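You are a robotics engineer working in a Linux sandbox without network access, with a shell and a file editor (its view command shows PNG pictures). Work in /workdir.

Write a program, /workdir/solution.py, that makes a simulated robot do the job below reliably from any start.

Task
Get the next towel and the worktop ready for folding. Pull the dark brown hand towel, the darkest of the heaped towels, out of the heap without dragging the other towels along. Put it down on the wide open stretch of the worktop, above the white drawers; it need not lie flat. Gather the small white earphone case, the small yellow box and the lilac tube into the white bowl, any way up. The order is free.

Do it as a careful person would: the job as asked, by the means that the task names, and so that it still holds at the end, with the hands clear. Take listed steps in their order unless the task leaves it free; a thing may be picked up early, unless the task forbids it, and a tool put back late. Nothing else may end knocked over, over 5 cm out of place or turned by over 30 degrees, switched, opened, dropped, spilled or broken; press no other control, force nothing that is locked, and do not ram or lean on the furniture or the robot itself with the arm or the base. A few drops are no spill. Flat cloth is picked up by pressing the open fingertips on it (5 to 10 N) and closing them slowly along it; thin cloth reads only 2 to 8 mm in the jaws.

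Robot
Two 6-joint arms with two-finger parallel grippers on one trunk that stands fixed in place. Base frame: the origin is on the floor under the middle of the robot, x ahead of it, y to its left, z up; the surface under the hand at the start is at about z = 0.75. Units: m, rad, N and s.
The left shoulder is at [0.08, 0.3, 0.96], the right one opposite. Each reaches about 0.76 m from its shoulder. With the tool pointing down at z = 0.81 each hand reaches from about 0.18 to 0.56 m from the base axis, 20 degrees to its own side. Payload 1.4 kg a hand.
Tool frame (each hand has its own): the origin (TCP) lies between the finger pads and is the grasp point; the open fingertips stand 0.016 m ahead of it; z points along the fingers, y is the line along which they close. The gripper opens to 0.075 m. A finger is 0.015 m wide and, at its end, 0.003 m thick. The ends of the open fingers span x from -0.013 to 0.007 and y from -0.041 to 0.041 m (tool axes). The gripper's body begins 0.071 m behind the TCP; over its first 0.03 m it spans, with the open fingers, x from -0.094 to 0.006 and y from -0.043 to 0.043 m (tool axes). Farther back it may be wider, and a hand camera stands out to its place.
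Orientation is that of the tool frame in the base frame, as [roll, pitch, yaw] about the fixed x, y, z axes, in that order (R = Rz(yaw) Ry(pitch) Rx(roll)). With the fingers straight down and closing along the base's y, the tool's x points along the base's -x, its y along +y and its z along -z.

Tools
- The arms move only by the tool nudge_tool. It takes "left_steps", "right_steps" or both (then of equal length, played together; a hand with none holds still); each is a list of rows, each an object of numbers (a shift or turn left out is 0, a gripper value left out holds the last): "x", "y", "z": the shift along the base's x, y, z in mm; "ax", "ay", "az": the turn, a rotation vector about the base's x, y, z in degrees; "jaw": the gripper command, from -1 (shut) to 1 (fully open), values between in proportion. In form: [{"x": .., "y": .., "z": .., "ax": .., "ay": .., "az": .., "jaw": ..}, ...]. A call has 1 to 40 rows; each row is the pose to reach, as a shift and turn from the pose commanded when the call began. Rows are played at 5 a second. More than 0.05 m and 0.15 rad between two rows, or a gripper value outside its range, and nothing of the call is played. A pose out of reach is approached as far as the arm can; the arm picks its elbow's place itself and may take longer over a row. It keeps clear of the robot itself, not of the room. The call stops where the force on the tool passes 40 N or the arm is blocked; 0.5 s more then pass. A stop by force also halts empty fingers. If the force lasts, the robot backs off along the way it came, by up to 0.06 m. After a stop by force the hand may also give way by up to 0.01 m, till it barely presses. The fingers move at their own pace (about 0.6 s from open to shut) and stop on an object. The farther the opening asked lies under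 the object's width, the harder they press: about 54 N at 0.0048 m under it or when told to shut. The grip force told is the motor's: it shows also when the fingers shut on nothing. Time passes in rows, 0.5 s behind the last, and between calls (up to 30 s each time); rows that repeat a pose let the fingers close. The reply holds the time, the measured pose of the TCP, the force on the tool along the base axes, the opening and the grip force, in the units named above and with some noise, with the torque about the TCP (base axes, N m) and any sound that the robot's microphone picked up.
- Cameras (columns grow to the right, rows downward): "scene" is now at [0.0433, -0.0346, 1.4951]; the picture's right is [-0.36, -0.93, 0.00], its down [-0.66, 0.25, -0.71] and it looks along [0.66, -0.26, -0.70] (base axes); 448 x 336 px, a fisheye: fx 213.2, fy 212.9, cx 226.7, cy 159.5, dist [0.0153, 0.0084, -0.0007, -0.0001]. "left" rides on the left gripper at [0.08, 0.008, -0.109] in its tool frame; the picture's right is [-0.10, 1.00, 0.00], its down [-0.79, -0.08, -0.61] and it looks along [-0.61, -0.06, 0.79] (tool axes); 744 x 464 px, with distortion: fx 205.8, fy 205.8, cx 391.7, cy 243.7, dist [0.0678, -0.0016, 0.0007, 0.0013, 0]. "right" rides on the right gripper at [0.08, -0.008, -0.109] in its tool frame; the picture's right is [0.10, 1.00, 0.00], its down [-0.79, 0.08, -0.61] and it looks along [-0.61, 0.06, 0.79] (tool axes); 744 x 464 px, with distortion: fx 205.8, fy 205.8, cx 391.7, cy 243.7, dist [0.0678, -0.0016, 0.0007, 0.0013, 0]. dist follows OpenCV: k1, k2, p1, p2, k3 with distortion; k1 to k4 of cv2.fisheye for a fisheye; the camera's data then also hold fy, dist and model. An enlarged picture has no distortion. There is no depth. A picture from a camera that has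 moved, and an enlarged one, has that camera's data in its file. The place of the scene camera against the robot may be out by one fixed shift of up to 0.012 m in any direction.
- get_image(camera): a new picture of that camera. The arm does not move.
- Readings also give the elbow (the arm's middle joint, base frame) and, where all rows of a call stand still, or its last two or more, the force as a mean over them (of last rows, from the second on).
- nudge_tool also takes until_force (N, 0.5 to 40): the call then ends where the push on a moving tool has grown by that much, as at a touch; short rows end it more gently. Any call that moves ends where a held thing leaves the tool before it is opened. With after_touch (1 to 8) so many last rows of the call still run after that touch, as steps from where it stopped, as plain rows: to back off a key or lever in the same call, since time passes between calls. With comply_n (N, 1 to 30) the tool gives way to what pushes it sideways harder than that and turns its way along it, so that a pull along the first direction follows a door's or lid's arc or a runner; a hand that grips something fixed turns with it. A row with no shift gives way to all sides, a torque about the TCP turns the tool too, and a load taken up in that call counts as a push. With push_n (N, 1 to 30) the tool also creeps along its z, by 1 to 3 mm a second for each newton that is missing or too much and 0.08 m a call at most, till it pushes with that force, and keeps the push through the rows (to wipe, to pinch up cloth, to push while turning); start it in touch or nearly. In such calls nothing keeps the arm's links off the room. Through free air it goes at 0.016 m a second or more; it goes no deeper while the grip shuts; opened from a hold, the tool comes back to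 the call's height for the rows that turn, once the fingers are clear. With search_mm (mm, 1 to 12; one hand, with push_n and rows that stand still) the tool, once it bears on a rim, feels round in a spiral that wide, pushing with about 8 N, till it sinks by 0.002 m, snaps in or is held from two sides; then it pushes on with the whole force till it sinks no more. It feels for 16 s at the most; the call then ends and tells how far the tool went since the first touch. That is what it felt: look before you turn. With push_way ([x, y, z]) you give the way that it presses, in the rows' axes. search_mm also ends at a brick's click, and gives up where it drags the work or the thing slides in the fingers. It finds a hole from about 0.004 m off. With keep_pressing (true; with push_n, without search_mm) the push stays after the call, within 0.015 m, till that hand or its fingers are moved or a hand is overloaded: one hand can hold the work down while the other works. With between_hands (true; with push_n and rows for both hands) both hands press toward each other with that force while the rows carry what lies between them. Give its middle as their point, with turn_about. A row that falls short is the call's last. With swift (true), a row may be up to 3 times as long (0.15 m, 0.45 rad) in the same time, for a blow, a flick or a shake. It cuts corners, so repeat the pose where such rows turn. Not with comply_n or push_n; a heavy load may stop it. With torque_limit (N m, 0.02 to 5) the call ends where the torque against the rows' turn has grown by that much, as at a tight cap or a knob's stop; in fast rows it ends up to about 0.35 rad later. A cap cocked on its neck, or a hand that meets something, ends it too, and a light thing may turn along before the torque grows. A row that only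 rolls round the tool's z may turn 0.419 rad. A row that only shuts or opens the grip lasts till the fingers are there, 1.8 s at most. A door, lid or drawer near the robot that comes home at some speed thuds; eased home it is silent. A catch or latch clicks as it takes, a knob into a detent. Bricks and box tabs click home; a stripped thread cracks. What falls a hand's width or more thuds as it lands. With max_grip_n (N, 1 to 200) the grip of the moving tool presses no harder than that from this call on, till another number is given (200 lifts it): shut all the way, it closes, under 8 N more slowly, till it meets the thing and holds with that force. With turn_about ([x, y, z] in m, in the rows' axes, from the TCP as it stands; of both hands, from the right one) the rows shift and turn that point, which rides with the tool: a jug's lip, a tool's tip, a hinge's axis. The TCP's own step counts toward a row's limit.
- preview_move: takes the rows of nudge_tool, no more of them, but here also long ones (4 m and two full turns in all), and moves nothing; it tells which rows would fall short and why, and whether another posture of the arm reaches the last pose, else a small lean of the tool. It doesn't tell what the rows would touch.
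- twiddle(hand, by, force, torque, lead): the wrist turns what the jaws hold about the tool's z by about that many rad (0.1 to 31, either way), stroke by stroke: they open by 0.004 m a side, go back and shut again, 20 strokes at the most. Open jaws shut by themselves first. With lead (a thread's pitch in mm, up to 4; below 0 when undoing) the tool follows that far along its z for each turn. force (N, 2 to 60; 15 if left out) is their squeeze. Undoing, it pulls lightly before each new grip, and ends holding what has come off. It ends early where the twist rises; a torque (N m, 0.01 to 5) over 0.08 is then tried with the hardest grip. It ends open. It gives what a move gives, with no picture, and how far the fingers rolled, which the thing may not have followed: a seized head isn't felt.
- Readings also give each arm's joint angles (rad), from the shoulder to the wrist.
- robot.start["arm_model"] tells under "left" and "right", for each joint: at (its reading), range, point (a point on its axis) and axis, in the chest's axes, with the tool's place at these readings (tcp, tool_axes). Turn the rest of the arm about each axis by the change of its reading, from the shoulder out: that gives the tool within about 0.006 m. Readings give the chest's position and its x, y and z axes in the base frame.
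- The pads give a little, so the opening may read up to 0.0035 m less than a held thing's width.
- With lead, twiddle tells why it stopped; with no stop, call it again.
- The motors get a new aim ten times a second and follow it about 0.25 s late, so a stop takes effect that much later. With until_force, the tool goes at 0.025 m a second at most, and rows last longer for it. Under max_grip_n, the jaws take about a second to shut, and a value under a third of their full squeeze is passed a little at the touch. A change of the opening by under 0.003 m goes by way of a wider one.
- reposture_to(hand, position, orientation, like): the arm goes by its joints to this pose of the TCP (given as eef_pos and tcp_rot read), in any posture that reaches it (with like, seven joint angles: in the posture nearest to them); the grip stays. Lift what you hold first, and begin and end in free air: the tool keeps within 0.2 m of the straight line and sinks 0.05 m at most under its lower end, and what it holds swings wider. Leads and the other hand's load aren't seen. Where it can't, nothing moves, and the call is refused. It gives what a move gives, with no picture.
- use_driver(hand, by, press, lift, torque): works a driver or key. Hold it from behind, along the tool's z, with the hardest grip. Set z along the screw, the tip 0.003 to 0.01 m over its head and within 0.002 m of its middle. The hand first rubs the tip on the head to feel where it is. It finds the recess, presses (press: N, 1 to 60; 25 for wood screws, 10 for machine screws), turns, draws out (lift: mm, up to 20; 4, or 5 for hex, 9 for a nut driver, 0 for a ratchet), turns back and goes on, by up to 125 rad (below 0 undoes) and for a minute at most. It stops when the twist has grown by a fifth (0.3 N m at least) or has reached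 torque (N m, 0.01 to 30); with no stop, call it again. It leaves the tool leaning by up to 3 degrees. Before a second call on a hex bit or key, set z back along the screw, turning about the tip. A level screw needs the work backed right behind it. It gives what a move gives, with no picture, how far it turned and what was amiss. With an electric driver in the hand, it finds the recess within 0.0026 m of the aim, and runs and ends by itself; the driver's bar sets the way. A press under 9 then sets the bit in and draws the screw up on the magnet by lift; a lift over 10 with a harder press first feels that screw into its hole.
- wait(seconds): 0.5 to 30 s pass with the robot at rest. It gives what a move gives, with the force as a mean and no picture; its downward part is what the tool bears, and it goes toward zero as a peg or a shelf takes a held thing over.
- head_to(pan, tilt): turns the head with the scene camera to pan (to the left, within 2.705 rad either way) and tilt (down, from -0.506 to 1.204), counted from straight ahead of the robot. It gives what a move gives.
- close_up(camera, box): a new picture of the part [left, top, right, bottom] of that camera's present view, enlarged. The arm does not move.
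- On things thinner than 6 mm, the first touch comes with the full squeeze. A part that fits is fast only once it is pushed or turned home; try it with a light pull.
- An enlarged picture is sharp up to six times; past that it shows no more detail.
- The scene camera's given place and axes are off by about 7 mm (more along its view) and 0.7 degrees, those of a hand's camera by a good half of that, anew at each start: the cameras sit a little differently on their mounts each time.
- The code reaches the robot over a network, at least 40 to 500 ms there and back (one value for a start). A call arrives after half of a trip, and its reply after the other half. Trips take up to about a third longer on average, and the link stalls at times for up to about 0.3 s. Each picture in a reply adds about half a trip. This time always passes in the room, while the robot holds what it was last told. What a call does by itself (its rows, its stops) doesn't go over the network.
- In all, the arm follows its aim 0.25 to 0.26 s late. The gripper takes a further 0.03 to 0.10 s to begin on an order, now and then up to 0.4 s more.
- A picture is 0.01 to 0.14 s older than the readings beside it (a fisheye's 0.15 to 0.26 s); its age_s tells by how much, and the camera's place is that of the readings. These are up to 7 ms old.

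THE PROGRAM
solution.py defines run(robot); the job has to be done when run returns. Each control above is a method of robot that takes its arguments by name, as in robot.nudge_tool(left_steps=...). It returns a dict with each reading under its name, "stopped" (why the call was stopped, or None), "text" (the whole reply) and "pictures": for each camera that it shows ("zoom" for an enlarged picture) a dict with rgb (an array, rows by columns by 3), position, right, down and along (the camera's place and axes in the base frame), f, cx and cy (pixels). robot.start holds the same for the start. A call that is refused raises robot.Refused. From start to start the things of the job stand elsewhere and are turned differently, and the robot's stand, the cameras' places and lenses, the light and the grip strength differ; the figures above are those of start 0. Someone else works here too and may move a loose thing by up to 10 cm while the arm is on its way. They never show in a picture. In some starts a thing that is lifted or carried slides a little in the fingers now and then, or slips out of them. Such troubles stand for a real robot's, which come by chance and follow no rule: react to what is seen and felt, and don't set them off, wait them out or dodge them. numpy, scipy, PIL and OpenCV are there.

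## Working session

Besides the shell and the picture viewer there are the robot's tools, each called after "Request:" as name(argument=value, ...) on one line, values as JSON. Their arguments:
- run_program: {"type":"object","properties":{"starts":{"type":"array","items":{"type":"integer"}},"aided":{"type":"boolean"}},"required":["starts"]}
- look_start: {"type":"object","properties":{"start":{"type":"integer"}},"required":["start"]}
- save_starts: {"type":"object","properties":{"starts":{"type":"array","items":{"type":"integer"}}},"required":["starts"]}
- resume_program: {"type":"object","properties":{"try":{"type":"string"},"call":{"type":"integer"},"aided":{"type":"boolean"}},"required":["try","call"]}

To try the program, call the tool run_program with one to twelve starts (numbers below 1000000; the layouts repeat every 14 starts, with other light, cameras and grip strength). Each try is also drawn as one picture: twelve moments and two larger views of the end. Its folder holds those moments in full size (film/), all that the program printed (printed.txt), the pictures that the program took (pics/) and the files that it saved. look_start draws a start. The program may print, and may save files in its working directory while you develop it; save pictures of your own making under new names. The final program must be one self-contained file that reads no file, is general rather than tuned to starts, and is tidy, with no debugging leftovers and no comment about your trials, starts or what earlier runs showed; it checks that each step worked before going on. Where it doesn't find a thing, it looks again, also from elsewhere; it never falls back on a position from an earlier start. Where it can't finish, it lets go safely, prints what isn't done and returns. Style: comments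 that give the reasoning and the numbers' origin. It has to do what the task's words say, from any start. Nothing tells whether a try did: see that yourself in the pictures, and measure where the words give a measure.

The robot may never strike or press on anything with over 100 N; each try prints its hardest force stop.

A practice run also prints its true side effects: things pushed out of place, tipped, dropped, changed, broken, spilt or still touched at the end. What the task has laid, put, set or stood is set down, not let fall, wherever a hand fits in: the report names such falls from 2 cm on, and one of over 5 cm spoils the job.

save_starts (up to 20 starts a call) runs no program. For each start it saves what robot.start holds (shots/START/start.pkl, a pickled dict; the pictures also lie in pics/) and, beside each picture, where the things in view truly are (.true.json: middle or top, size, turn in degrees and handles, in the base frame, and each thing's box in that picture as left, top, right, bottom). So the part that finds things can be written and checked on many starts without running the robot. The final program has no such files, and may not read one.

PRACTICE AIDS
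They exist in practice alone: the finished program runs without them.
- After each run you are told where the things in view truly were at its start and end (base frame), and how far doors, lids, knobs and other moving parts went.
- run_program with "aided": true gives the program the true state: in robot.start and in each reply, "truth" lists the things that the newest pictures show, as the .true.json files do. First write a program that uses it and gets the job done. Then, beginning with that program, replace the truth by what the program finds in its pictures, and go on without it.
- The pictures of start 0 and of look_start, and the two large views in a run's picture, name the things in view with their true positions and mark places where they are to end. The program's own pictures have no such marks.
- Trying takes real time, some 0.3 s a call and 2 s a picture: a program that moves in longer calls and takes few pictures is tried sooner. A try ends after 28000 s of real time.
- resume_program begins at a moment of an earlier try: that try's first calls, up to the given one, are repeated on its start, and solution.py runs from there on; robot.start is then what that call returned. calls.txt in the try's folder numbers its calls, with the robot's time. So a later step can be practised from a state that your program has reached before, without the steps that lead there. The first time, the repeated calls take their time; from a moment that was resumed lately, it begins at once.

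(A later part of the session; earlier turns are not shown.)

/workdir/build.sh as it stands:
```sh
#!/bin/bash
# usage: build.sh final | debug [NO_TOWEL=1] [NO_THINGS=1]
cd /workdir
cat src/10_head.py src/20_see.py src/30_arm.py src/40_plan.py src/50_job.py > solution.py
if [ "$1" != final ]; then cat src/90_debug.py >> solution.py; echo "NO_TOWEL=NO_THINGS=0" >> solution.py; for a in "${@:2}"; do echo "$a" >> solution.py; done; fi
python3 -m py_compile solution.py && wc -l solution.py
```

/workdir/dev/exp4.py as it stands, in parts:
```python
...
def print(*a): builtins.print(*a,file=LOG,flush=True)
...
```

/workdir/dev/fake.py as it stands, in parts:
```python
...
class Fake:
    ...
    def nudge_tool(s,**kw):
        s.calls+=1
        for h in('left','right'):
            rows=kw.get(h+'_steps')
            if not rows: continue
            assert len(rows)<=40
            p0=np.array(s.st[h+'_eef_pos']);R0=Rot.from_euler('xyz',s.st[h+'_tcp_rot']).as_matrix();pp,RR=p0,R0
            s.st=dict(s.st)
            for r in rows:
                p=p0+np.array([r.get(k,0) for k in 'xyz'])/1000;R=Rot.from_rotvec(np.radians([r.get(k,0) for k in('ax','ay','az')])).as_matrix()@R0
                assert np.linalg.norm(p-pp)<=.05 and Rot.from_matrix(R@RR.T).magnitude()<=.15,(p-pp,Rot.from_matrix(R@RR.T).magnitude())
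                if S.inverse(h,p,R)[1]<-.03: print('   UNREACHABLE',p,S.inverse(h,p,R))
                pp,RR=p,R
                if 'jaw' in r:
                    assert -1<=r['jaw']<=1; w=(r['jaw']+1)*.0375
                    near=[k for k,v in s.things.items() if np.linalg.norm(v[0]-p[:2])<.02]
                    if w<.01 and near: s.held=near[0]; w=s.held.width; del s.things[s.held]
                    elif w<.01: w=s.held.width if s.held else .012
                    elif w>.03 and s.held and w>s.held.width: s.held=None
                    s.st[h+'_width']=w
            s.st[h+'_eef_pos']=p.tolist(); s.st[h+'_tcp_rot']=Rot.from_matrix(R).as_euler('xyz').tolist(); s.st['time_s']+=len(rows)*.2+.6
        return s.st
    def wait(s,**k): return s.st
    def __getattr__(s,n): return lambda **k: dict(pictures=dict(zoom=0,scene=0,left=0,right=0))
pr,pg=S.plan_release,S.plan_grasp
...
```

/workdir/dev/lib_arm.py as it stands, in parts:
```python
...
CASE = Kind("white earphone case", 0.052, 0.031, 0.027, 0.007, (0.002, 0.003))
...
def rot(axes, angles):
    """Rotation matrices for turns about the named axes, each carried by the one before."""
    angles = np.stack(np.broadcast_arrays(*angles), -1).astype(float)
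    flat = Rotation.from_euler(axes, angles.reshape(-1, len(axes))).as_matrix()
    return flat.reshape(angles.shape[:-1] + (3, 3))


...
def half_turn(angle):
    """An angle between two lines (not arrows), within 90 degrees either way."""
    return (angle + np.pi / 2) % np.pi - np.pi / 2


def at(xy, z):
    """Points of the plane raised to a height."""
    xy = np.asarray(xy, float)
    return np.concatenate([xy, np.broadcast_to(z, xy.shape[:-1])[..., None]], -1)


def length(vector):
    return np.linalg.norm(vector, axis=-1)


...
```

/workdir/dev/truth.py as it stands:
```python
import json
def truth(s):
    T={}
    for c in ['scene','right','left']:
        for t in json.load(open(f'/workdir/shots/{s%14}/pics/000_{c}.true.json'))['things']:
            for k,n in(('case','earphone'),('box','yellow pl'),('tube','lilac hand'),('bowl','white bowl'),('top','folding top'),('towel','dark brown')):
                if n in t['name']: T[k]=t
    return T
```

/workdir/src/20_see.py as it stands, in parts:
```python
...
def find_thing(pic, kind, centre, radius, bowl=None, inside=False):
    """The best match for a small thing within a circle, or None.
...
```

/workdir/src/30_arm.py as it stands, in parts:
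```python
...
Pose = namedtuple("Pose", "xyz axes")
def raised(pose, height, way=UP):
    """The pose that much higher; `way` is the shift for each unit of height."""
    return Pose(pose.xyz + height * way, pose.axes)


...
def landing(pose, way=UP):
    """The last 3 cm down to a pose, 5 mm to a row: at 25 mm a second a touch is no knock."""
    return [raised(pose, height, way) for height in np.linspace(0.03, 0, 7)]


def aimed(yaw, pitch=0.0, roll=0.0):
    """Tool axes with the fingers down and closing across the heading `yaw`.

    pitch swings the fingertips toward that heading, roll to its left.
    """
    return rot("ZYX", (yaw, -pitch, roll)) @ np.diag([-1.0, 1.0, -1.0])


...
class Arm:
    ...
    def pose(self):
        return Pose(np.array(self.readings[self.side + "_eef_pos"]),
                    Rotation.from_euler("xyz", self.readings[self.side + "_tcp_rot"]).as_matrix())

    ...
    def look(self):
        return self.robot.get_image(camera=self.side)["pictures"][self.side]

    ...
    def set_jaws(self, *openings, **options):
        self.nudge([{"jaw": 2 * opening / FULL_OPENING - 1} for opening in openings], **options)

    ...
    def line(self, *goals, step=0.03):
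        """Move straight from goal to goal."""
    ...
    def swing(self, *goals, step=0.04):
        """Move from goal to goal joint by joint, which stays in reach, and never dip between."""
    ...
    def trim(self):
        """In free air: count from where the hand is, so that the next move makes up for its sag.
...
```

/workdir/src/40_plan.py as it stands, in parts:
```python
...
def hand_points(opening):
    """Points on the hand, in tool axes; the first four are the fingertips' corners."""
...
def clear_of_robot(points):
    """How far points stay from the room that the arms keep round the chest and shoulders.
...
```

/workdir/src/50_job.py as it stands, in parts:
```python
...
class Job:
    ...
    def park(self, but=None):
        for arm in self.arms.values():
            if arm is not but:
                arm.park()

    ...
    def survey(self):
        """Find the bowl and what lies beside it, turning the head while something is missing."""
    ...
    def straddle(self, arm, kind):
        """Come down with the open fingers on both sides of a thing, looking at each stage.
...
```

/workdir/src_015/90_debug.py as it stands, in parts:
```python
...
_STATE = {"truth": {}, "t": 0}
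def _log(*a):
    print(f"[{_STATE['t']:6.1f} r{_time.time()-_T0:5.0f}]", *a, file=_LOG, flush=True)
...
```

```bash
cd /workdir && python3 - <<'E'
s=open('dev/fake.py').read()
s=s.replace("s.st[h+'_width']=w","s.st[h+'_width']=w; s.st[h+'_finger_force']=20*(r['jaw']<-.9)")
s=s.replace("dict(pictures=dict(","dict(text='',pictures=dict(")
s=s.replace("                pp,RR=p,R\n","                pp,RR=p,R\n                c=S.clear_of_robot(S.hand_points(s.st[h+'_width'])@R.T+p)\n                if c<0: print('   ROBOT',h,p,round(c,3))\n")
open('dev/fake.py','w').write(s)
E
python3 dev/fake.py 0 1 2 3 4 5 6 7 8 9 10 11 12 13 2>&1 | grep -v Done; python3 dev/fake.py shake 42 2>&1 | grep -v Done | cut -c1-200
```

```text
0 106 53 case r z0.767 l20 r0 o17 > l44 [ 10. -20.] t-30 z0.779 |  box r z0.767 l20 r0 o17 > l44 [ 0. 25.] t-15 z0.787 | tube r z0.767 l20 r0 o17 > l40 [-20. -15.] t-30 z0.797
1 98 52 case r z0.767 l10 r0 o17 > l24 [ -0. -20.] t-30 z0.778 |  box r z0.767 l10 r0 o17 > l28 [-0. 25.] t-15 z0.783 | tube r z0.767 l10 r0 o17 > l20 [-20. -15.] t-15 z0.802
2 119 57 case r z0.771 l12 r-6 o17 > l20 [ -0. -20.] t-30 z0.781 |  box l z0.766 l0 r0 o17 > l0 [-0. 25.] t45 z0.779 | tube r z0.767 l10 r0 o17 > l16 [-20. -15.] t-15 z0.802
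3 106 53 case l z0.767 l10 r0 o17 > l8 [  0. -20.] t30 z0.774 |  box r z0.767 l10 r0 o17 > l32 [10. 25.] t0 z0.781 | tube r z0.767 l20 r0 o17 > l24 [-30.  -5.] t0 z0.800
4 105 52 case l z0.766 l0 r0 o17 > l0 [ 0. 15.] t45 z0.771 |  box l z0.766 l0 r0 o17 > l4 [ -0. -30.] t45 z0.780 | tube l z0.767 l10 r0 o17 > l8 [-20.  10.] t0 z0.800
5 112 54 case l z0.767 l30 r0 o17 > l28 [-0. 20.] t30 z0.774 |  box l z0.767 l10 r0 o17 > l8 [ -0. -25.] t30 z0.778 | tube r z0.767 l10 r-0 o17 > l24 [-10.  20.] t0 z0.799
6 101 52 case r z0.767 l10 r0 o17 > l24 [ 10. -20.] t-30 z0.776 |  box r z0.767 l10 r0 o17 > l24 [-0. 25.] t-15 z0.782 | tube r z0.767 l10 r0 o17 > l20 [-20. -20.] t0 z0.801
7 114 55 case r z0.767 l20 r0 o17 > l28 [ -0. -20.] t-30 z0.776 |  box l z0.767 l10 r0 o17 > l12 [ 0. 25.] t30 z0.779 | tube r z0.767 l20 r0 o17 > l24 [-20. -15.] t-15 z0.801
8 116 56 case r z0.767 l10 r-0 o17 > l12 [  0. -20.] t-30 z0.774 |  box l z0.767 l10 r0 o11 > l8 [ 0. 25.] t45 z0.778 | tube r z0.767 l10 r-0 o17 > l12 [-20. -20.] t0 z0.800
9 107 53 case r z0.768 l10 r0 o17 > l20 [ 10. -20.] t-30 z0.781 |  box l z0.767 l10 r-0 o17 > l12 [-0. 25.] t30 z0.777 | tube l z0.767 l20 r0 o17 > l20 [-10.  25.] t15 z0.801
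10 102 52 case r z0.768 l10 r0 o17 > l16 [  0. -20.] t-30 z0.782 |  box r z0.767 l10 r0 o17 > l20 [ 0. 25.] t-15 z0.784 | tube r z0.767 l10 r0 o17 > l12 [-30. -15.] t0 z0.804
11 99 52 case r z0.766 l0 r0 o17 > l8 [  0. -20.] t-30 z0.775 |  box r z0.766 l0 r0 o17 > l16 [10. 25.] t-30 z0.780 | tube r z0.766 l0 r0 o17 > l4 [-30. -10.] t0 z0.800
12 115 54 case l z0.770 l6 r-6 o17 > l4 [10. 20.] t30 z0.777 |  box l z0.766 l0 r0 o17 > l8 [ 10. -25.] t30 z0.778 | tube r z0.767 l20 r-0 o17 > l36 [-10.  20.] t15 z0.795
13 111 54 case l z0.766 l0 r0 o17 > l8 [10. 20.] t30 z0.775 |  box r z0.766 l0 r0 o17 > l24 [ 10. -25.] t-30 z0.781 | tube r z0.767 l10 r0 o17 > l20 [-20.  20.] t-15 z0.798
0 119 56 case r z0.767 l20 r0 o17 > l44 [ 10. -20.] t-30 z0.779 |  box l z0.767 l20 r0 o17 > l44 [10. 25.] t15 z0.782 | tube r z0.767 l20 r0 o17 > l40 [-10.  25.] t0 z0.797
lilac tube: the lilac tube is not under the hand
lilac tube: the lilac tube is not to be seen
lilac tube: the lilac tube is not to be seen
lilac tube: the lilac tube is not to be seen
lilac tube: the lilac tube is not to be seen
Not done: the lilac tube is not in the bowl
1 297 125 case r z0.767 Ll10 r0 o11 > l24 [-10. -10.] t-30 z0.776 |  box r z0.767 l10 r-0 o17 > l32 [-30.  -0.] t-30 z0.794
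2 118 57 case r z0.770 l30 r-0 o11 > l16 [ -0. -20.] t-30 z0.785 |  box l z0.766 l0 r0 o17 > l4 [-0. 30.] t30 z0.780 | tube r z0.767 l10 r0 o17 > l20 [-10.  30.] t15 z0.800
3 109 54 case l z0.767 l10 r-0 o17 > l8 [-0. 20.] t30 z0.774 |  box r z0.767 l20 r-0 o17 > l32 [  0. -25.] t-30 z0.782 | tube r z0.767 l20 r0 o17 > l28 [-10.  20.] t0 z0.800
4 107 54 case l z0.766 l0 r0 o17 > l0 [ 0. 15.] t45 z0.771 |  box l z0.768 l10 r0 o17 > l4 [ 10. -30.] t45 z0.783 | tube l z0.767 l30 r0 o17 > l28 [-20.  10.] t0 z0.800
5 109 54 case l z0.766 Ll0 r0 o11 > l4 [-0.  5.] t30 z0.771 |  box l z0.767 l10 r0 o17 > l44 [-20.  -0.] t30 z0.788 | tube r z0.767 l10 r0 o17 > l24 [ 10. -45.] t-30 z0.796
6 114 55 case r z0.768 l10 r0 o17 > l20 [ -0. -20.] t-30 z0.782 |  box l z0.766 l0 r0 o17 > l0 [-0. 25.] t45 z0.782 | tube r z0.767 l10 r0 o17 > l16 [-30. -15.] t0 z0.804
7 108 54 case l z0.774 l16 r12 o17 > l12 [-10. -20.] t30 z0.781 |  box l z0.767 l10 r0 o17 > l12 [ 0. 25.] t30 z0.779 | tube r z0.767 l20 r0 o17 > l24 [-20.  10.] t15 z0.802
8 106 53 case l z0.767 l10 r-0 o17 > l8 [ 0. 20.] t30 z0.774 |  box l z0.775 Ll23 r11 o7 > l8 [-30. -25.] t30 z0.797 | tube r z0.767 l10 r0 o17 > l16 [ -0. -30.] t0 z0.784
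9 101 53 case r z0.767 l10 r-0 o17 > l20 [  0. -20.] t-30 z0.777 |  box r z0.767 Ll20 r-0 o7 > l20 [ -0. -30.] t-30 z0.801 | tube r z0.767 l10 r0 o17 > l20 [ 0. 35.] t0 z0.790
10 96 52 case r z0.767 l10 r-0 o17 > l20 [ 10. -20.] t-30 z0.775 |  box r z0.767 l10 r0 o17 > l20 [ 0. 25.] t-15 z0.780 | tube r z0.767 l10 r0 o11 > l12 [-20. -20.] t-15 z0.800
11 105 53 case r z0.766 l0 r0 o17 > l8 [  0. -20.] t-30 z0.775 |  box r z0.768 l10 r0 o17 > l12 [10. 25.] t-15 z0.782 | tube r z0.766 l0 r0 o17 > l4 [-30. -10.] t0 z0.800
12 116 55 case l z0.766 l0 r0 o17 > l4 [-0. 20.] t30 z0.773 |  box l z0.766 l0 r0 o17 > l8 [ 10. -25.] t30 z0.778 | tube r z0.767 l20 r0 o17 > l36 [-10.  20.] t0 z0.800
13 105 53 case l z0.766 l0 r0 o17 > l8 [10. 20.] t30 z0.775 |  box r z0.768 l10 r0 o17 > l20 [ -0. -25.] t-30 z0.787 | tube r z0.767 l10 r0 o17 > l20 [-20.  20.] t-15 z0.798
0 101 52 case r z0.767 l20 r0 o17 > l44 [ 10. -20.] t-30 z0.779 |  box r z0.767 l20 r0 o17 > l44 [ 0. 25.] t-15 z0.787 | tube r z0.767 l20 r0 o17 > l40 [-20. -15.] t-30 z0.797
1 99 52 case r z0.767 Ll10 r-0 o11 > l24 [-10. -10.] t-30 z0.776 |  box r z0.774 l16 r12 o17 > l28 [ 10. -40.] t15 z0.794 | tube r z0.767 l10 r0 o17 > l20 [-30.  -0.] t0 z0.801
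2 120 58 case r z0.768 l10 r0 o17 > l20 [ 10. -20.] t-30 z0.781 |  box l z0.766 l0 r0 o17 > l0 [-10.  25.] t45 z0.781 | tube r z0.767 l10 r0 o17 > l24 [-20. -15.] t-30 z0.799
3 104 53 case r z0.767 l20 r-0 o17 > l32 [ 10. -20.] t-30 z0.776 |  box r z0.767 l20 r-0 o17 > l32 [-0. 25.] t-15 z0.783 | tube r z0.767 l20 r-0 o17 > l28 [-20. -15.] t-15 z0.801
4 111 53 case l z0.766 l0 r0 o17 > l0 [ 0. 15.] t45 z0.771 |  box l z0.771 l12 r-6 o17 > l0 [  0. -25.] t45 z0.787 | tube l z0.766 l0 r0 o17 > l0 [-20.  15.] t15 z0.798
5 106 53 case l z0.770 l6 r-6 o17 > l4 [-0. 20.] t30 z0.777 |  box l z0.768 l10 r0 o17 > l8 [ 10. -25.] t30 z0.781 | tube r z0.767 l10 r0 o17 > l24 [-10.  20.] t0 z0.799
6 108 53 case r z0.768 l10 r0 o17 > l20 [ -0. -20.] t-30 z0.782 |  box r z0.770 l12 r6 o11 > l24 [-0. 25.] t-15 z0.786 | tube l z0.767 l20 r0 o17 > l20 [-0. -5.] t-15 z0.805
7 116 56 case r z0.767 l20 r0 o17 > l28 [ -0. -20.] t-30 z0.776 |  box l z0.766 l0 r0 o17 > l8 [ 0. 25.] t30 z0.779 | tube r z0.767 l20 r-0 o17 > l24 [-20. -15.] t-15 z0.801
8 106 53 case r z0.767 l10 r0 o17 > l12 [  0. -20.] t-30 z0.774 |  box r z0.769 l6 r6 o11 > l16 [10. 25.] t0 z0.782 | tube r z0.767 l10 r0 o17 > l12 [-20. -20.] t0 z0.800
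lilac tube: the lilac tube is not under the hand
lilac tube: the lilac tube is not to be seen
lilac tube: the lilac tube is not to be seen
lilac tube: the lilac tube is not to be seen
lilac tube: the lilac tube is not to be seen
Not done: the lilac tube is not in the bowl
9 297 126 case r z0.775 l16 r12 o17 > l16 [-10. -20.] t-30 z0.789 |  box l z0.767 l10 r-0 o17 > l12 [-0. 25.] t30 z0.777
10 98 52 case r z0.768 l10 r-0 o17 > l16 [  0. -20.] t-30 z0.782 |  box r z0.767 l10 r-0 o17 > l20 [ 0. 25.] t-15 z0.784 | tube r z0.767 l10 r0 o17 > l12 [-30. -15.] t0 z0.804
11 99 52 case r z0.768 l10 r0 o17 > l8 [ 10. -20.] t-30 z0.778 |  box r z0.766 l0 r0 o17 > l16 [-0. 25.] t-30 z0.782 | tube r z0.766 l0 r0 o17 > l8 [-20. -20.] t0 z0.801
12 118 57 case r z0.767 l20 r0 o17 > l40 [ -0. -20.] t-30 z0.780 |  box l z0.766 l0 r0 o17 > l0 [-10.  25.] t30 z0.781 | tube r z0.767 l20 r0 o17 > l32 [-30.  -5.] t0 z0.803
13 105 53 case l z0.767 Ll10 r0 o11 > l8 [-0.  5.] t30 z0.771 |  box l z0.766 l0 r0 o17 > l36 [-20.  -0.] t30 z0.787 | tube r z0.767 l10 r0 o17 > l28 [ 10. -40.] t15 z0.794
0 105 53 case r z0.767 Ll20 r0 o11 > l44 [ 10. -10.] t-15 z0.777 |  box r z0.767 l20 r0 o17 > l36 [-30.  -0.] t-15 z0.794 | tube r z0.767 l20 r0 o17 > l40 [-20. -25.] t15 z0.803
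1 103 53 case r z0.767 l10 r0 o17 > l24 [ -0. -20.] t-30 z0.778 |  box r z0.767 l10 r0 o17 > l28 [-0. 25.] t-15 z0.783 | tube r z0.767 l10 r-0 o17 > l20 [-20. -15.] t-15 z0.802
2 114 55 case r z0.770 Ll30 r0 o11 > l20 [ 10. -15.] t-30 z0.778 |  box l z0.766 l0 r0 o17 > l0 [ 0. 35.] t60 z0.786 | tube r z0.767 l10 r0 o17 > l24 [-20.  -5.] t0 z0.799
3 106 53 case r z0.767 l20 r0 o17 > l32 [ 10. -20.] t-30 z0.776 |  box r z0.767 l10 r-0 o17 > l32 [10. 25.] t0 z0.783 | tube r z0.767 l20 r0 o17 > l28 [-20. -15.] t-15 z0.801
4 103 52 case l z0.766 l0 r0 o17 > l0 [ 0. 15.] t45 z0.771 |  box l z0.768 l10 r0 o11 > l4 [ 10. -30.] t45 z0.783 | tube l z0.767 l20 r0 o17 > l20 [-20.  10.] t0 z0.799
5 106 53 case l z0.768 l10 r0 o17 > l4 [10. 20.] t30 z0.777 |  box l z0.766 l0 r0 o17 > l8 [ -0. -25.] t30 z0.779 | tube r z0.767 l10 r0 o17 > l24 [-20.  15.] t-30 z0.796
6 99 52 case r z0.768 l10 r0 o17 > l20 [ -0. -20.] t-30 z0.782 |  box r z0.767 l10 r-0 o17 > l24 [10. 30.] t0 z0.782 | tube r z0.767 l10 r0 o17 > l16 [-30. -15.] t0 z0.804
7 103 53 case r z0.767 l10 r0 o17 > l28 [ -0. -20.] t-30 z0.779 |  box r z0.774 l16 r-12 o17 > l32 [10. 30.] t-15 z0.788 | tube r z0.767 l20 r0 o17 > l24 [-20. -20.] t0 z0.804
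8 98 52 case r z0.768 l10 r0 o17 > l12 [  0. -20.] t-30 z0.781 |  box r z0.767 l10 r0 o17 > l16 [-0. 25.] t-15 z0.783 | tube r z0.767 l10 r-0 o17 > l12 [-20. -20.] t0 z0.804
9 101 52 case r z0.768 l10 r-0 o17 > l20 [ 10. -20.] t-30 z0.781 |  box r z0.767 l10 r0 o17 > l24 [-0. 25.] t-15 z0.785 | tube r z0.767 l10 r-0 o17 > l24 [-20. -20.] t-30 z0.799
10 104 54 case r z0.768 l10 r0 o17 > l16 [  0. -20.] t-30 z0.782 |  box r z0.766 l0 r0 o17 > l24 [ 0. 25.] t-30 z0.784 | tube r z0.767 l10 r-0 o17 > l12 [-30. -15.] t0 z0.804
11 103 52 case r z0.766 l0 r0 o17 > l8 [  0. -20.] t-30 z0.775 |  box r z0.766 l0 r0 o17 > l16 [10. 25.] t-30 z0.780 | tube r z0.766 l0 r0 o17 > l4 [-30. -10.] t0 z0.800
12 116 56 case l z0.768 l10 r0 o17 > l4 [10. 20.] t30 z0.777 |  box l z0.768 l10 r-0 o17 > l8 [ 10. -25.] t30 z0.781 | tube r z0.767 l20 r0 o17 > l36 [-10.  20.] t15 z0.796
13 109 53 case l z0.766 l0 r0 o17 > l8 [10. 20.] t30 z0.775 |  box l z0.767 l20 r0 o17 > l16 [  0. -25.] t30 z0.780 | tube r z0.767 l10 r0 o17 > l20 [-20.  20.] t-15 z0.798
```

```bash
cd /workdir && cat >> src/90_debug.py <<'E'

PLACE = 0
_run2 = _run
def _place(robot):
    """Test set-up: put the case near the chest."""
    rng = np.random.default_rng(int(robot.start["pictures"]["scene"]["rgb"].sum()) + PLACE)
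    x, y, yaw = rng.uniform(*PLACE_X), rng.uniform(-0.29, -0.19), rng.uniform(0, np.pi)
    _log("PLACE", x, y, np.degrees(yaw))
    job = Job(robot); job.survey(); arm = job.arms["right"]
    others = [s.xy for k, s in job.lying.items() if k is not CASE]
    ys = [v for v in np.arange(-0.31, -0.19, 0.01) if min(length(o - (px, v)) for o in others for px in (0.25, 0.3, 0.35, 0.4)) > 0.075]
    y = min(ys, key=lambda v: abs(v - y)) if ys else -0.33
    g, _ = job.straddle(arm, CASE)
    arm.set_jaws(0, 0, 0, max_grip_n=20)
    arm.line(raised(arm.aim, 0.1))
    turn = half_turn(yaw - g.yaw) + (g.yaw + np.pi) % (2 * np.pi) - np.pi
    turn = half_turn(turn) - g.yaw
    goal = Pose(at((0.255, y), g.pose.xyz[2] + 0.002), rot("Z", (turn,)) @ g.pose.axes)
    arm.swing(raised(goal, 0.1)); arm.trim(); arm.line(*landing(goal), step=0.015)
    arm.set_jaws(0.06); arm.line(raised(goal, 0.09)); arm.set_jaws(0.02)
    push = Pose(at((0.305, y), 0.772), aimed(0, -0.62))
    arm.swing(raised(push, 0.06)); arm.trim()
    seen = find_thing(arm.look(), CASE, np.array([0.255, y]), 0.04)
    if seen: push = Pose(at((seen.xy[0] + 0.05, seen.xy[1]), 0.772), push.axes)
    arm.line(raised(push, 0.06), push, Pose(at((x + 0.03, push.xyz[1]), 0.772), push.axes), step=0.008)
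    arm.line(raised(arm.aim, 0.11, np.array([0.7, 0, 1])))
    job.park()
    robot.start = robot.wait(seconds=0.5); robot.get_image(camera="scene")
    _log("PLACED ======================================", _STATE["truth"].get("white earphone case"))
    print("placed", _STATE["truth"].get("white earphone case"))
def _run(robot):
    if PLACE: _place(robot)
    _run2(robot)
E
./build.sh debug NO_TOWEL=1 PLACE=1 "PLACE_X=(0.165,0.195)"
```

```text
1359 solution.py
```

Request:
run_program(starts=[100,104,108,107,98,110], aided=true)

```text
start 100: the program ran to its end; ended at 172 s after 153 calls; force stops 0; side effects: none; picture: runs/024_start100/film.png
truly, at the start (base frame, m): dark brown hand towel middle [0.274, -0.77, 0.763], its own corners [[0.238, -0.922, 0.753], [0.107, -0.651, 0.754], [0.108, -0.721, 0.754], [0.205, -0.925, 0.759]], 27% lying open; folding top top [0.537, -0.311, 0.75], turned -135.0 degrees; white earphone case middle [0.234, -0.282, 0.763], turned -80.0 degrees; white bowl middle [0.485, 0.066, 0.781], turned 85.0 degrees; yellow plaster box middle [0.353, -0.076, 0.763], turned 140.0 degrees; lilac hand cream tube middle [0.457, -0.179, 0.758], turned 129.0 degrees; top white drawer unit drawer middle [0.318, -0.275, 0.639], slid to 0.0 (shut 0.0, open 0.475)
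truly, at the end (base frame, m): dark brown hand towel middle [0.274, -0.77, 0.763], its own corners [[0.238, -0.922, 0.753], [0.107, -0.651, 0.754], [0.108, -0.721, 0.754], [0.205, -0.925, 0.759]], 27% lying open; folding top top [0.537, -0.311, 0.75], turned -135.0 degrees; white earphone case middle [0.485, 0.051, 0.775], turned 114.0 degrees; white bowl middle [0.485, 0.067, 0.781], turned 86.0 degrees; yellow plaster box middle [0.477, 0.096, 0.775], turned 114.0 degrees; lilac hand cream tube middle [0.457, 0.06, 0.793], turned 94.0 degrees; slate grey hand towel middle [0.136, -0.734, 0.816], its own corners [[0.277, -0.812, 0.837], [0.016, -0.576, 0.735], [-0.055, -0.704, 0.819], [0.158, -0.957, 0.753]], 26% lying open; dark mauve bath towel middle [0.105, -0.804, 0.792], its own corners [[0.322, -0.845, 0.778], [-0.107, -0.792, 0.753], [-0.092, -0.698, 0.808], [0.329, -0.74, 0.849]], 11% lying open; black brush case middle [-0.214, -0.649, 0.788], turned -135.0 degrees; mauve grey bath towel middle [0.081, -0.887, 0.827], its own corners [[0.337, -0.876, 0.808], [-0.129, -0.742, 0.81], [-0.151, -0.824, 0.808], [0.325, -0.841, 0.881]], 13% lying open; clear box lid middle [-0.272, -0.701, 0.833], turned to -0.0 degrees (shut 0.0, open 100.0); grey make-up box middle [-0.259, -0.694, 0.786], turned -135.0 degrees; clear storage box middle [-0.271, -0.702, 0.79], turned -135.0 degrees
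truly, parts that move: top white drawer unit drawer slides from 0 (shut) to 475 (open) mm: 0 at the start, 0 to 0 on the way, 0 at the end; clear box lid turns from 0 (shut) to 100 (open) degrees: -0 at the start, -0 to -0 on the way, -0 at the end; second white drawer unit drawer slides from 0 (shut) to 475 (open) mm: -0 at the start, -0 to -0 on the way, -0 at the end; third white drawer unit drawer slides from 0 (shut) to 475 (open) mm: 0 at the start, 0 to 0 on the way, 0 at the end; trolley castor turns from 0 (shut) to 360 (open) degrees: 0 at the start, 0 to 0 on the way, 0 at the end; trolley wheel turns from 0 (shut) to 360 (open) degrees: 0 at the start, 0 to 0 on the way, 0 at the end; right white cupboard door turns from 0 (shut) to 108 (open) degrees: 0 at the start, 0 to 0 on the way, 0 at the end
placed [0.186, -0.262, 0.763]
Not done: the brown towel is not on the open worktop

start 104: the program ran to its end; ended at 175 s after 152 calls; force stops 0; side effects: none; picture: runs/024_start104/film.png
truly, at the start (base frame, m): dark brown hand towel middle [0.274, -0.77, 0.763], its own corners [[0.238, -0.922, 0.753], [0.108, -0.651, 0.754], [0.108, -0.721, 0.754], [0.205, -0.925, 0.759]], 27% lying open; folding top top [0.537, -0.311, 0.75], turned -135.0 degrees; white earphone case middle [0.268, -0.255, 0.763], turned 116.0 degrees; white bowl middle [0.473, 0.094, 0.781], turned 142.0 degrees; yellow plaster box middle [0.351, -0.108, 0.763], turned 174.0 degrees; lilac hand cream tube middle [0.373, -0.229, 0.758], turned 76.0 degrees; top white drawer unit drawer middle [0.318, -0.275, 0.639], slid to 0.0 (shut 0.0, open 0.475); slate grey hand towel middle [0.136, -0.734, 0.816], its own corners [[0.277, -0.812, 0.837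], [0.016, -0.576, 0.735], [-0.055, -0.704, 0.819], [0.158, -0.957, 0.753]], 26% lying open
truly, at the end (base frame, m): dark brown hand towel middle [0.274, -0.77, 0.763], its own corners [[0.238, -0.922, 0.753], [0.108, -0.651, 0.754], [0.108, -0.721, 0.754], [0.205, -0.925, 0.759]], 27% lying open; folding top top [0.537, -0.311, 0.75], turned -135.0 degrees; white earphone case middle [0.476, 0.079, 0.77], turned 124.0 degrees; white bowl middle [0.474, 0.092, 0.781], turned 143.0 degrees; yellow plaster box middle [0.452, 0.115, 0.776], turned 124.0 degrees; lilac hand cream tube middle [0.467, 0.083, 0.792], turned 117.0 degrees; slate grey hand towel middle [0.136, -0.734, 0.816], its own corners [[0.277, -0.812, 0.837], [0.016, -0.576, 0.735], [-0.055, -0.704, 0.819], [0.158, -0.957, 0.753]], 26% lying open; dark mauve bath towel middle [0.106, -0.804, 0.792], its own corners [[0.322, -0.845, 0.778], [-0.107, -0.792, 0.753], [-0.092, -0.698, 0.808], [0.329, -0.74, 0.849]], 11% lying open; black brush case middle [-0.213, -0.649, 0.788], turned -135.0 degrees; mauve grey bath towel middle [0.081, -0.887, 0.827], its own corners [[0.337, -0.876, 0.808], [-0.129, -0.742, 0.81], [-0.151, -0.824, 0.808], [0.326, -0.841, 0.881]], 13% lying open; clear box lid middle [-0.272, -0.701, 0.833], turned to -0.0 degrees (shut 0.0, open 100.0); grey make-up box middle [-0.259, -0.694, 0.786], turned -135.0 degrees; clear storage box middle [-0.271, -0.702, 0.79], turned -135.0 degrees; face towel carton middle [-0.312, -0.752, 0.789], turned -135.0 degrees; black lipstick middle [-0.007, -1.006, 0.825], turned -35.0 degrees
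truly, parts that move: top white drawer unit drawer slides from 0 (shut) to 475 (open) mm: 0 at the start, 0 to 0 on the way, 0 at the end; clear box lid turns from 0 (shut) to 100 (open) degrees: -0 at the start, -0 to -0 on the way, -0 at the end; second white drawer unit drawer slides from 0 (shut) to 475 (open) mm: -0 at the start, -0 to -0 on the way, -0 at the end; third white drawer unit drawer slides from 0 (shut) to 475 (open) mm: 0 at the start, 0 to 0 on the way, 0 at the end; right white cupboard door turns from 0 (shut) to 108 (open) degrees: 0 at the start, 0 to 0 on the way, 0 at the end; trolley castor turns from 0 (shut) to 360 (open) degrees: 0 at the start, 0 to 0 on the way, 0 at the end; trolley wheel turns from 0 (shut) to 360 (open) degrees: 0 at the start, 0 to 0 on the way, 0 at the end
placed [0.187, -0.336, 0.763]
Not done: the brown towel is not on the open worktop

start 108: the program ran to its end; ended at 311 s after 232 calls; force stops 0; side effects: none; picture: runs/024_start108/film.png
truly, at the start (base frame, m): dark brown hand towel middle [0.309, -0.806, 0.763], its own corners [[0.274, -0.958, 0.753], [0.143, -0.686, 0.754], [0.143, -0.756, 0.754], [0.241, -0.961, 0.759]], 27% lying open; folding top top [0.573, -0.346, 0.75], turned -135.0 degrees; white earphone case middle [0.267, -0.209, 0.763], turned -158.0 degrees; white bowl middle [0.547, -0.043, 0.781], turned 47.0 degrees; yellow plaster box middle [0.391, -0.151, 0.763], turned 38.0 degrees; lilac hand cream tube middle [0.457, -0.22, 0.758], turned 23.0 degrees; top white drawer unit drawer middle [0.353, -0.31, 0.639], slid to 0.0 (shut 0.0, open 0.475); slate grey hand towel middle [0.172, -0.77, 0.816], its own corners [[0.312, -0.848, 0.837],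 [0.051, -0.611, 0.735], [-0.019, -0.74, 0.819], [0.194, -0.993, 0.753]], 26% lying open
truly, at the end (base frame, m): dark brown hand towel middle [0.309, -0.806, 0.763], its own corners [[0.274, -0.958, 0.753], [0.143, -0.686, 0.754], [0.143, -0.756, 0.754], [0.241, -0.961, 0.759]], 27% lying open; folding top top [0.573, -0.346, 0.75], turned -135.0 degrees; white earphone case middle [0.183, -0.287, 0.763], turned -130.0 degrees; white bowl middle [0.547, -0.043, 0.781], turned 47.0 degrees; yellow plaster box middle [0.553, -0.06, 0.773], turned 88.0 degrees; lilac hand cream tube middle [0.553, -0.017, 0.77], turned 103.0 degrees; slate grey hand towel middle [0.172, -0.77, 0.816], its own corners [[0.312, -0.848, 0.837], [0.051, -0.611, 0.735], [-0.019, -0.74, 0.819], [0.194, -0.993, 0.753]], 26% lying open; black brush case middle [-0.178, -0.684, 0.788], turned -135.0 degrees; dark mauve bath towel middle [0.141, -0.84, 0.792], its own corners [[0.357, -0.88, 0.778], [-0.071, -0.828, 0.753], [-0.057, -0.733, 0.808], [0.364, -0.775, 0.849]], 11% lying open; clear box lid middle [-0.237, -0.736, 0.833], turned to -0.0 degrees (shut 0.0, open 100.0); grey make-up box middle [-0.223, -0.73, 0.786], turned -135.0 degrees; mauve grey bath towel middle [0.117, -0.922, 0.827], its own corners [[0.372, -0.911, 0.808], [-0.093, -0.777, 0.81], [-0.115, -0.859, 0.808], [0.361, -0.877, 0.881]], 13% lying open; clear storage box middle [-0.235, -0.738, 0.79], turned -135.0 degrees; face towel carton middle [-0.276, -0.787, 0.789], turned -135.0 degrees
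truly, parts that move: top white drawer unit drawer slides from 0 (shut) to 475 (open) mm: 0 at the start, 0 to 0 on the way, 0 at the end; clear box lid turns from 0 (shut) to 100 (open) degrees: -0 at the start, -0 to -0 on the way, -0 at the end; second white drawer unit drawer slides from 0 (shut) to 475 (open) mm: -0 at the start, -0 to -0 on the way, -0 at the end; third white drawer unit drawer slides from 0 (shut) to 475 (open) mm: 0 at the start, 0 to 0 on the way, 0 at the end; trolley castor turns from 0 (shut) to 360 (open) degrees: 0 at the start, 0 to 0 on the way, 0 at the end; trolley wheel turns from 0 (shut) to 360 (open) degrees: 0 at the start, 0 to 0 on the way, 0 at the end; right white cupboard door turns from 0 (shut) to 108 (open) degrees: 0 at the start, 0 to 0 on the way, 0 at the end
placed [0.183, -0.287, 0.763]
white earphone case: the white earphone case lies out of the right hand's reach
white earphone case: the white earphone case lies out of the right hand's reach
white earphone case: the white earphone case lies out of the right hand's reach
white earphone case: the white earphone case lies out of the right hand's reach
white earphone case: the white earphone case lies out of the right hand's reach
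Not done: the white earphone case is not in the bowl; the brown towel is not on the open worktop

start 107: the program ran to its end; ended at 216 s after 153 calls; force stops 0; side effects: none; picture: runs/024_start107/film.png
truly, at the start (base frame, m): dark brown hand towel middle [0.309, -0.735, 0.763], its own corners [[0.274, -0.887, 0.753], [0.143, -0.615, 0.754], [0.143, -0.685, 0.754], [0.241, -0.89, 0.759]], 27% lying open; folding top top [0.573, -0.276, 0.75], turned -135.0 degrees; white earphone case middle [0.249, -0.222, 0.763], turned -42.0 degrees; white bowl middle [0.511, 0.037, 0.781], turned -175.0 degrees; yellow plaster box middle [0.361, -0.047, 0.763], turned -117.0 degrees; lilac hand cream tube middle [0.306, -0.156, 0.758], turned 167.0 degrees; top white drawer unit drawer middle [0.353, -0.24, 0.639], slid to 0.0 (shut 0.0, open 0.475)
truly, at the end (base frame, m): dark brown hand towel middle [0.309, -0.735, 0.763], its own corners [[0.274, -0.887, 0.753], [0.143, -0.615, 0.754], [0.143, -0.685, 0.754], [0.241, -0.89, 0.759]], 27% lying open; folding top top [0.573, -0.276, 0.75], turned -135.0 degrees; white earphone case middle [0.52, 0.028, 0.77], turned 102.0 degrees; white bowl middle [0.511, 0.037, 0.781], turned -175.0 degrees; yellow plaster box middle [0.481, 0.039, 0.776], turned -160.0 degrees; lilac hand cream tube middle [0.485, 0.049, 0.798], turned -123.0 degrees; slate grey hand towel middle [0.172, -0.699, 0.816], its own corners [[0.312, -0.777, 0.837], [0.051, -0.541, 0.735], [-0.019, -0.669, 0.819], [0.194, -0.922, 0.753]], 26% lying open; dark mauve bath towel middle [0.141, -0.769, 0.792], its own corners [[0.357, -0.809, 0.778], [-0.071, -0.757, 0.753], [-0.057, -0.663, 0.808], [0.364, -0.705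, 0.849]], 11% lying open; black brush case middle [-0.178, -0.614, 0.788], turned -135.0 degrees; mauve grey bath towel middle [0.117, -0.852, 0.827], its own corners [[0.372, -0.84, 0.808], [-0.093, -0.706, 0.81], [-0.115, -0.788, 0.808], [0.361, -0.806, 0.881]], 13% lying open; clear box lid middle [-0.237, -0.666, 0.833], turned to -0.0 degrees (shut 0.0, open 100.0); grey make-up box middle [-0.223, -0.659, 0.786], turned -135.0 degrees; clear storage box middle [-0.235, -0.667, 0.79], turned -135.0 degrees; face towel carton middle [-0.276, -0.716, 0.789], turned -135.0 degrees; black lipstick middle [0.028, -0.97, 0.825], turned -35.0 degrees; black hair clip middle [-0.187, -0.873, 0.758], turned -151.0 degrees
truly, parts that move: top white drawer unit drawer slides from 0 (shut) to 475 (open) mm: 0 at the start, 0 to 0 on the way, 0 at the end; clear box lid turns from 0 (shut) to 100 (open) degrees: -0 at the start, -0 to -0 on the way, -0 at the end; second white drawer unit drawer slides from 0 (shut) to 475 (open) mm: -0 at the start, -0 to -0 on the way, -0 at the end; third white drawer unit drawer slides from 0 (shut) to 475 (open) mm: 0 at the start, 0 to 0 on the way, 0 at the end; trolley castor turns from 0 (shut) to 360 (open) degrees: 0 at the start, 0 to 0 on the way, 0 at the end; trolley wheel turns from 0 (shut) to 360 (open) degrees: 0 at the start, 0 to 0 on the way, 0 at the end; right white cupboard door turns from 0 (shut) to 108 (open) degrees: 0 at the start, 0 to 0 on the way, 0 at the end; left arm of the rose gold glasses turns from 0 (shut) to 90 (open) degrees: 0.5 at the start, 0.5 to 0.5 on the way, 0.5 at the end
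placed [0.178, -0.257, 0.763]
Not done: the brown towel is not on the open worktop

start 98: the program crashed; ended at 46 s after 38 calls; force stops 0; side effects: earphone case is still touched; picture: runs/024_start98/film.png
truly, at the start (base frame, m): dark brown hand towel middle [0.38, -0.735, 0.763], its own corners [[0.344, -0.887, 0.753], [0.214, -0.615, 0.754], [0.214, -0.685, 0.754], [0.312, -0.89, 0.759]], 27% lying open; folding top top [0.644, -0.276, 0.75], turned -135.0 degrees; white earphone case middle [0.285, -0.19, 0.763], turned -94.0 degrees; white bowl middle [0.643, -0.007, 0.781], turned -120.0 degrees; yellow plaster box middle [0.438, -0.081, 0.763], turned 50.0 degrees; lilac hand cream tube middle [0.531, -0.249, 0.758], turned 174.0 degrees; top white drawer unit drawer middle [0.424, -0.24, 0.639], slid to 0.0 (shut 0.0, open 0.475)
truly, at the end (base frame, m): dark brown hand towel middle [0.38, -0.735, 0.763], its own corners [[0.344, -0.887, 0.753], [0.214, -0.615, 0.754], [0.214, -0.685, 0.754], [0.312, -0.89, 0.759]], 27% lying open; folding top top [0.644, -0.276, 0.75], turned -135.0 degrees; white earphone case middle [0.2, -0.236, 0.872], turned -146.0 degrees; white bowl middle [0.643, -0.007, 0.781], turned -120.0 degrees; yellow plaster box middle [0.438, -0.081, 0.763], turned 50.0 degrees; lilac hand cream tube middle [0.531, -0.249, 0.758], turned 174.0 degrees; top white drawer unit drawer middle [0.424, -0.24, 0.639], slid to 0.0 (shut 0.0, open 0.475); second white drawer unit drawer middle [0.424, -0.24, 0.509], slid to -0.0 (shut 0.0, open 0.475)
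truly, parts that move: top white drawer unit drawer slides from 0 (shut) to 475 (open) mm: 0 at the start, 0 to 0 on the way, 0 at the end; clear box lid turns from 0 (shut) to 100 (open) degrees: -0 at the start, -0 to -0 on the way, -0 at the end; pale blue case lid turns from 0 (shut) to 100 (open) degrees: -0 at the start, -0 to -0 on the way, -0 at the end; second white drawer unit drawer slides from 0 (shut) to 475 (open) mm: -0 at the start, -0 to -0 on the way, -0 at the end; third white drawer unit drawer slides from 0 (shut) to 475 (open) mm: 0 at the start, 0 to 0 on the way, 0 at the end
Traceback (most recent call last):
  File "solution.py", line 1322, in run
    _run(_Spy(robot))
    ~~~~^^^^^^^^^^^^^
  File "solution.py", line 1354, in _run
    if PLACE: _place(robot)
              ~~~~~~^^^^^^^
  File "solution.py", line 1341, in _place
    arm.swing(raised(goal, 0.1)); arm.trim(); arm.line(*landing(goal), step=0.015)
    ~~~~~~~~~^^^^^^^^^^^^^^^^^^^
  File "solution.py", line 631, in swing
    self.play(poses)
    ~~~~~~~~~^^^^^^^
  File "solution.py", line 602, in play
    self.give_up(f"the {self.side} arm fell short")
    ~~~~~~~~~~~~^^^^^^^^^^^^^^^^^^^^^^^^^^^^^^^^^^^
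  File "solution.py", line 568, in give_up
    raise Trouble(reason)
<run_path>.Trouble: the right arm fell short

start 110: the program ran to its end; ended at 245 s after 173 calls; force stops 0; side effects: none; picture: runs/024_start110/film.png
truly, at the start (base frame, m): dark brown hand towel middle [0.309, -0.735, 0.763], its own corners [[0.274, -0.887, 0.753], [0.143, -0.615, 0.754], [0.143, -0.685, 0.754], [0.241, -0.89, 0.759]], 27% lying open; folding top top [0.573, -0.276, 0.75], turned -135.0 degrees; white earphone case middle [0.391, -0.107, 0.763], turned 41.0 degrees; white bowl middle [0.52, 0.151, 0.781], turned -58.0 degrees; yellow plaster box middle [0.336, -0.057, 0.763], turned 147.0 degrees; lilac hand cream tube middle [0.508, -0.115, 0.758], turned 22.0 degrees; top white drawer unit drawer middle [0.353, -0.24, 0.639], slid to 0.0 (shut 0.0, open 0.475)
truly, at the end (base frame, m): dark brown hand towel middle [0.309, -0.735, 0.763], its own corners [[0.274, -0.887, 0.753], [0.143, -0.615, 0.754], [0.143, -0.685, 0.754], [0.241, -0.89, 0.759]], 27% lying open; folding top top [0.573, -0.276, 0.75], turned -135.0 degrees; white earphone case middle [0.521, 0.154, 0.77], turned -89.0 degrees; white bowl middle [0.52, 0.151, 0.781], turned -58.0 degrees; yellow plaster box middle [0.554, 0.172, 0.782], turned -152.0 degrees; lilac hand cream tube middle [0.511, 0.12, 0.79], turned -56.0 degrees; slate grey hand towel middle [0.172, -0.699, 0.816], its own corners [[0.312, -0.777, 0.837], [0.051, -0.541, 0.735], [-0.019, -0.669, 0.819], [0.194, -0.922, 0.753]], 26% lying open; dark mauve bath towel middle [0.141, -0.769, 0.792], its own corners [[0.357, -0.809, 0.778], [-0.071, -0.757, 0.753], [-0.057, -0.663, 0.808], [0.364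, -0.705, 0.849]], 11% lying open; black brush case middle [-0.178, -0.614, 0.788], turned -135.0 degrees; mauve grey bath towel middle [0.117, -0.852, 0.827], its own corners [[0.372, -0.84, 0.808], [-0.093, -0.706, 0.81], [-0.115, -0.788, 0.808], [0.361, -0.806, 0.881]], 13% lying open; clear box lid middle [-0.237, -0.666, 0.833], turned to -0.0 degrees (shut 0.0, open 100.0); grey make-up box middle [-0.223, -0.659, 0.786], turned -135.0 degrees; clear storage box middle [-0.235, -0.667, 0.79], turned -135.0 degrees; face towel carton middle [-0.276, -0.716, 0.789], turned -135.0 degrees; black lipstick middle [0.028, -0.97, 0.825], turned -35.0 degrees; black hair clip middle [-0.187, -0.873, 0.758], turned -151.0 degrees
truly, parts that move: top white drawer unit drawer slides from 0 (shut) to 475 (open) mm: 0 at the start, 0 to 0 on the way, 0 at the end; clear box lid turns from 0 (shut) to 100 (open) degrees: -0 at the start, -0 to -0 on the way, -0 at the end; second white drawer unit drawer slides from 0 (shut) to 475 (open) mm: -0 at the start, -0 to -0 on the way, -0 at the end; third white drawer unit drawer slides from 0 (shut) to 475 (open) mm: 0 at the start, 0 to 0 on the way, 0 at the end; trolley castor turns from 0 (shut) to 360 (open) degrees: 0 at the start, 0 to 0 on the way, 0 at the end; trolley wheel turns from 0 (shut) to 360 (open) degrees: 0 at the start, 0 to 0 on the way, 0 at the end; right white cupboard door turns from 0 (shut) to 108 (open) degrees: 0 at the start, 0 to 0 on the way, 0 at the end
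placed [0.188, -0.195, 0.763]
Not done: the brown towel is not on the open worktop
```

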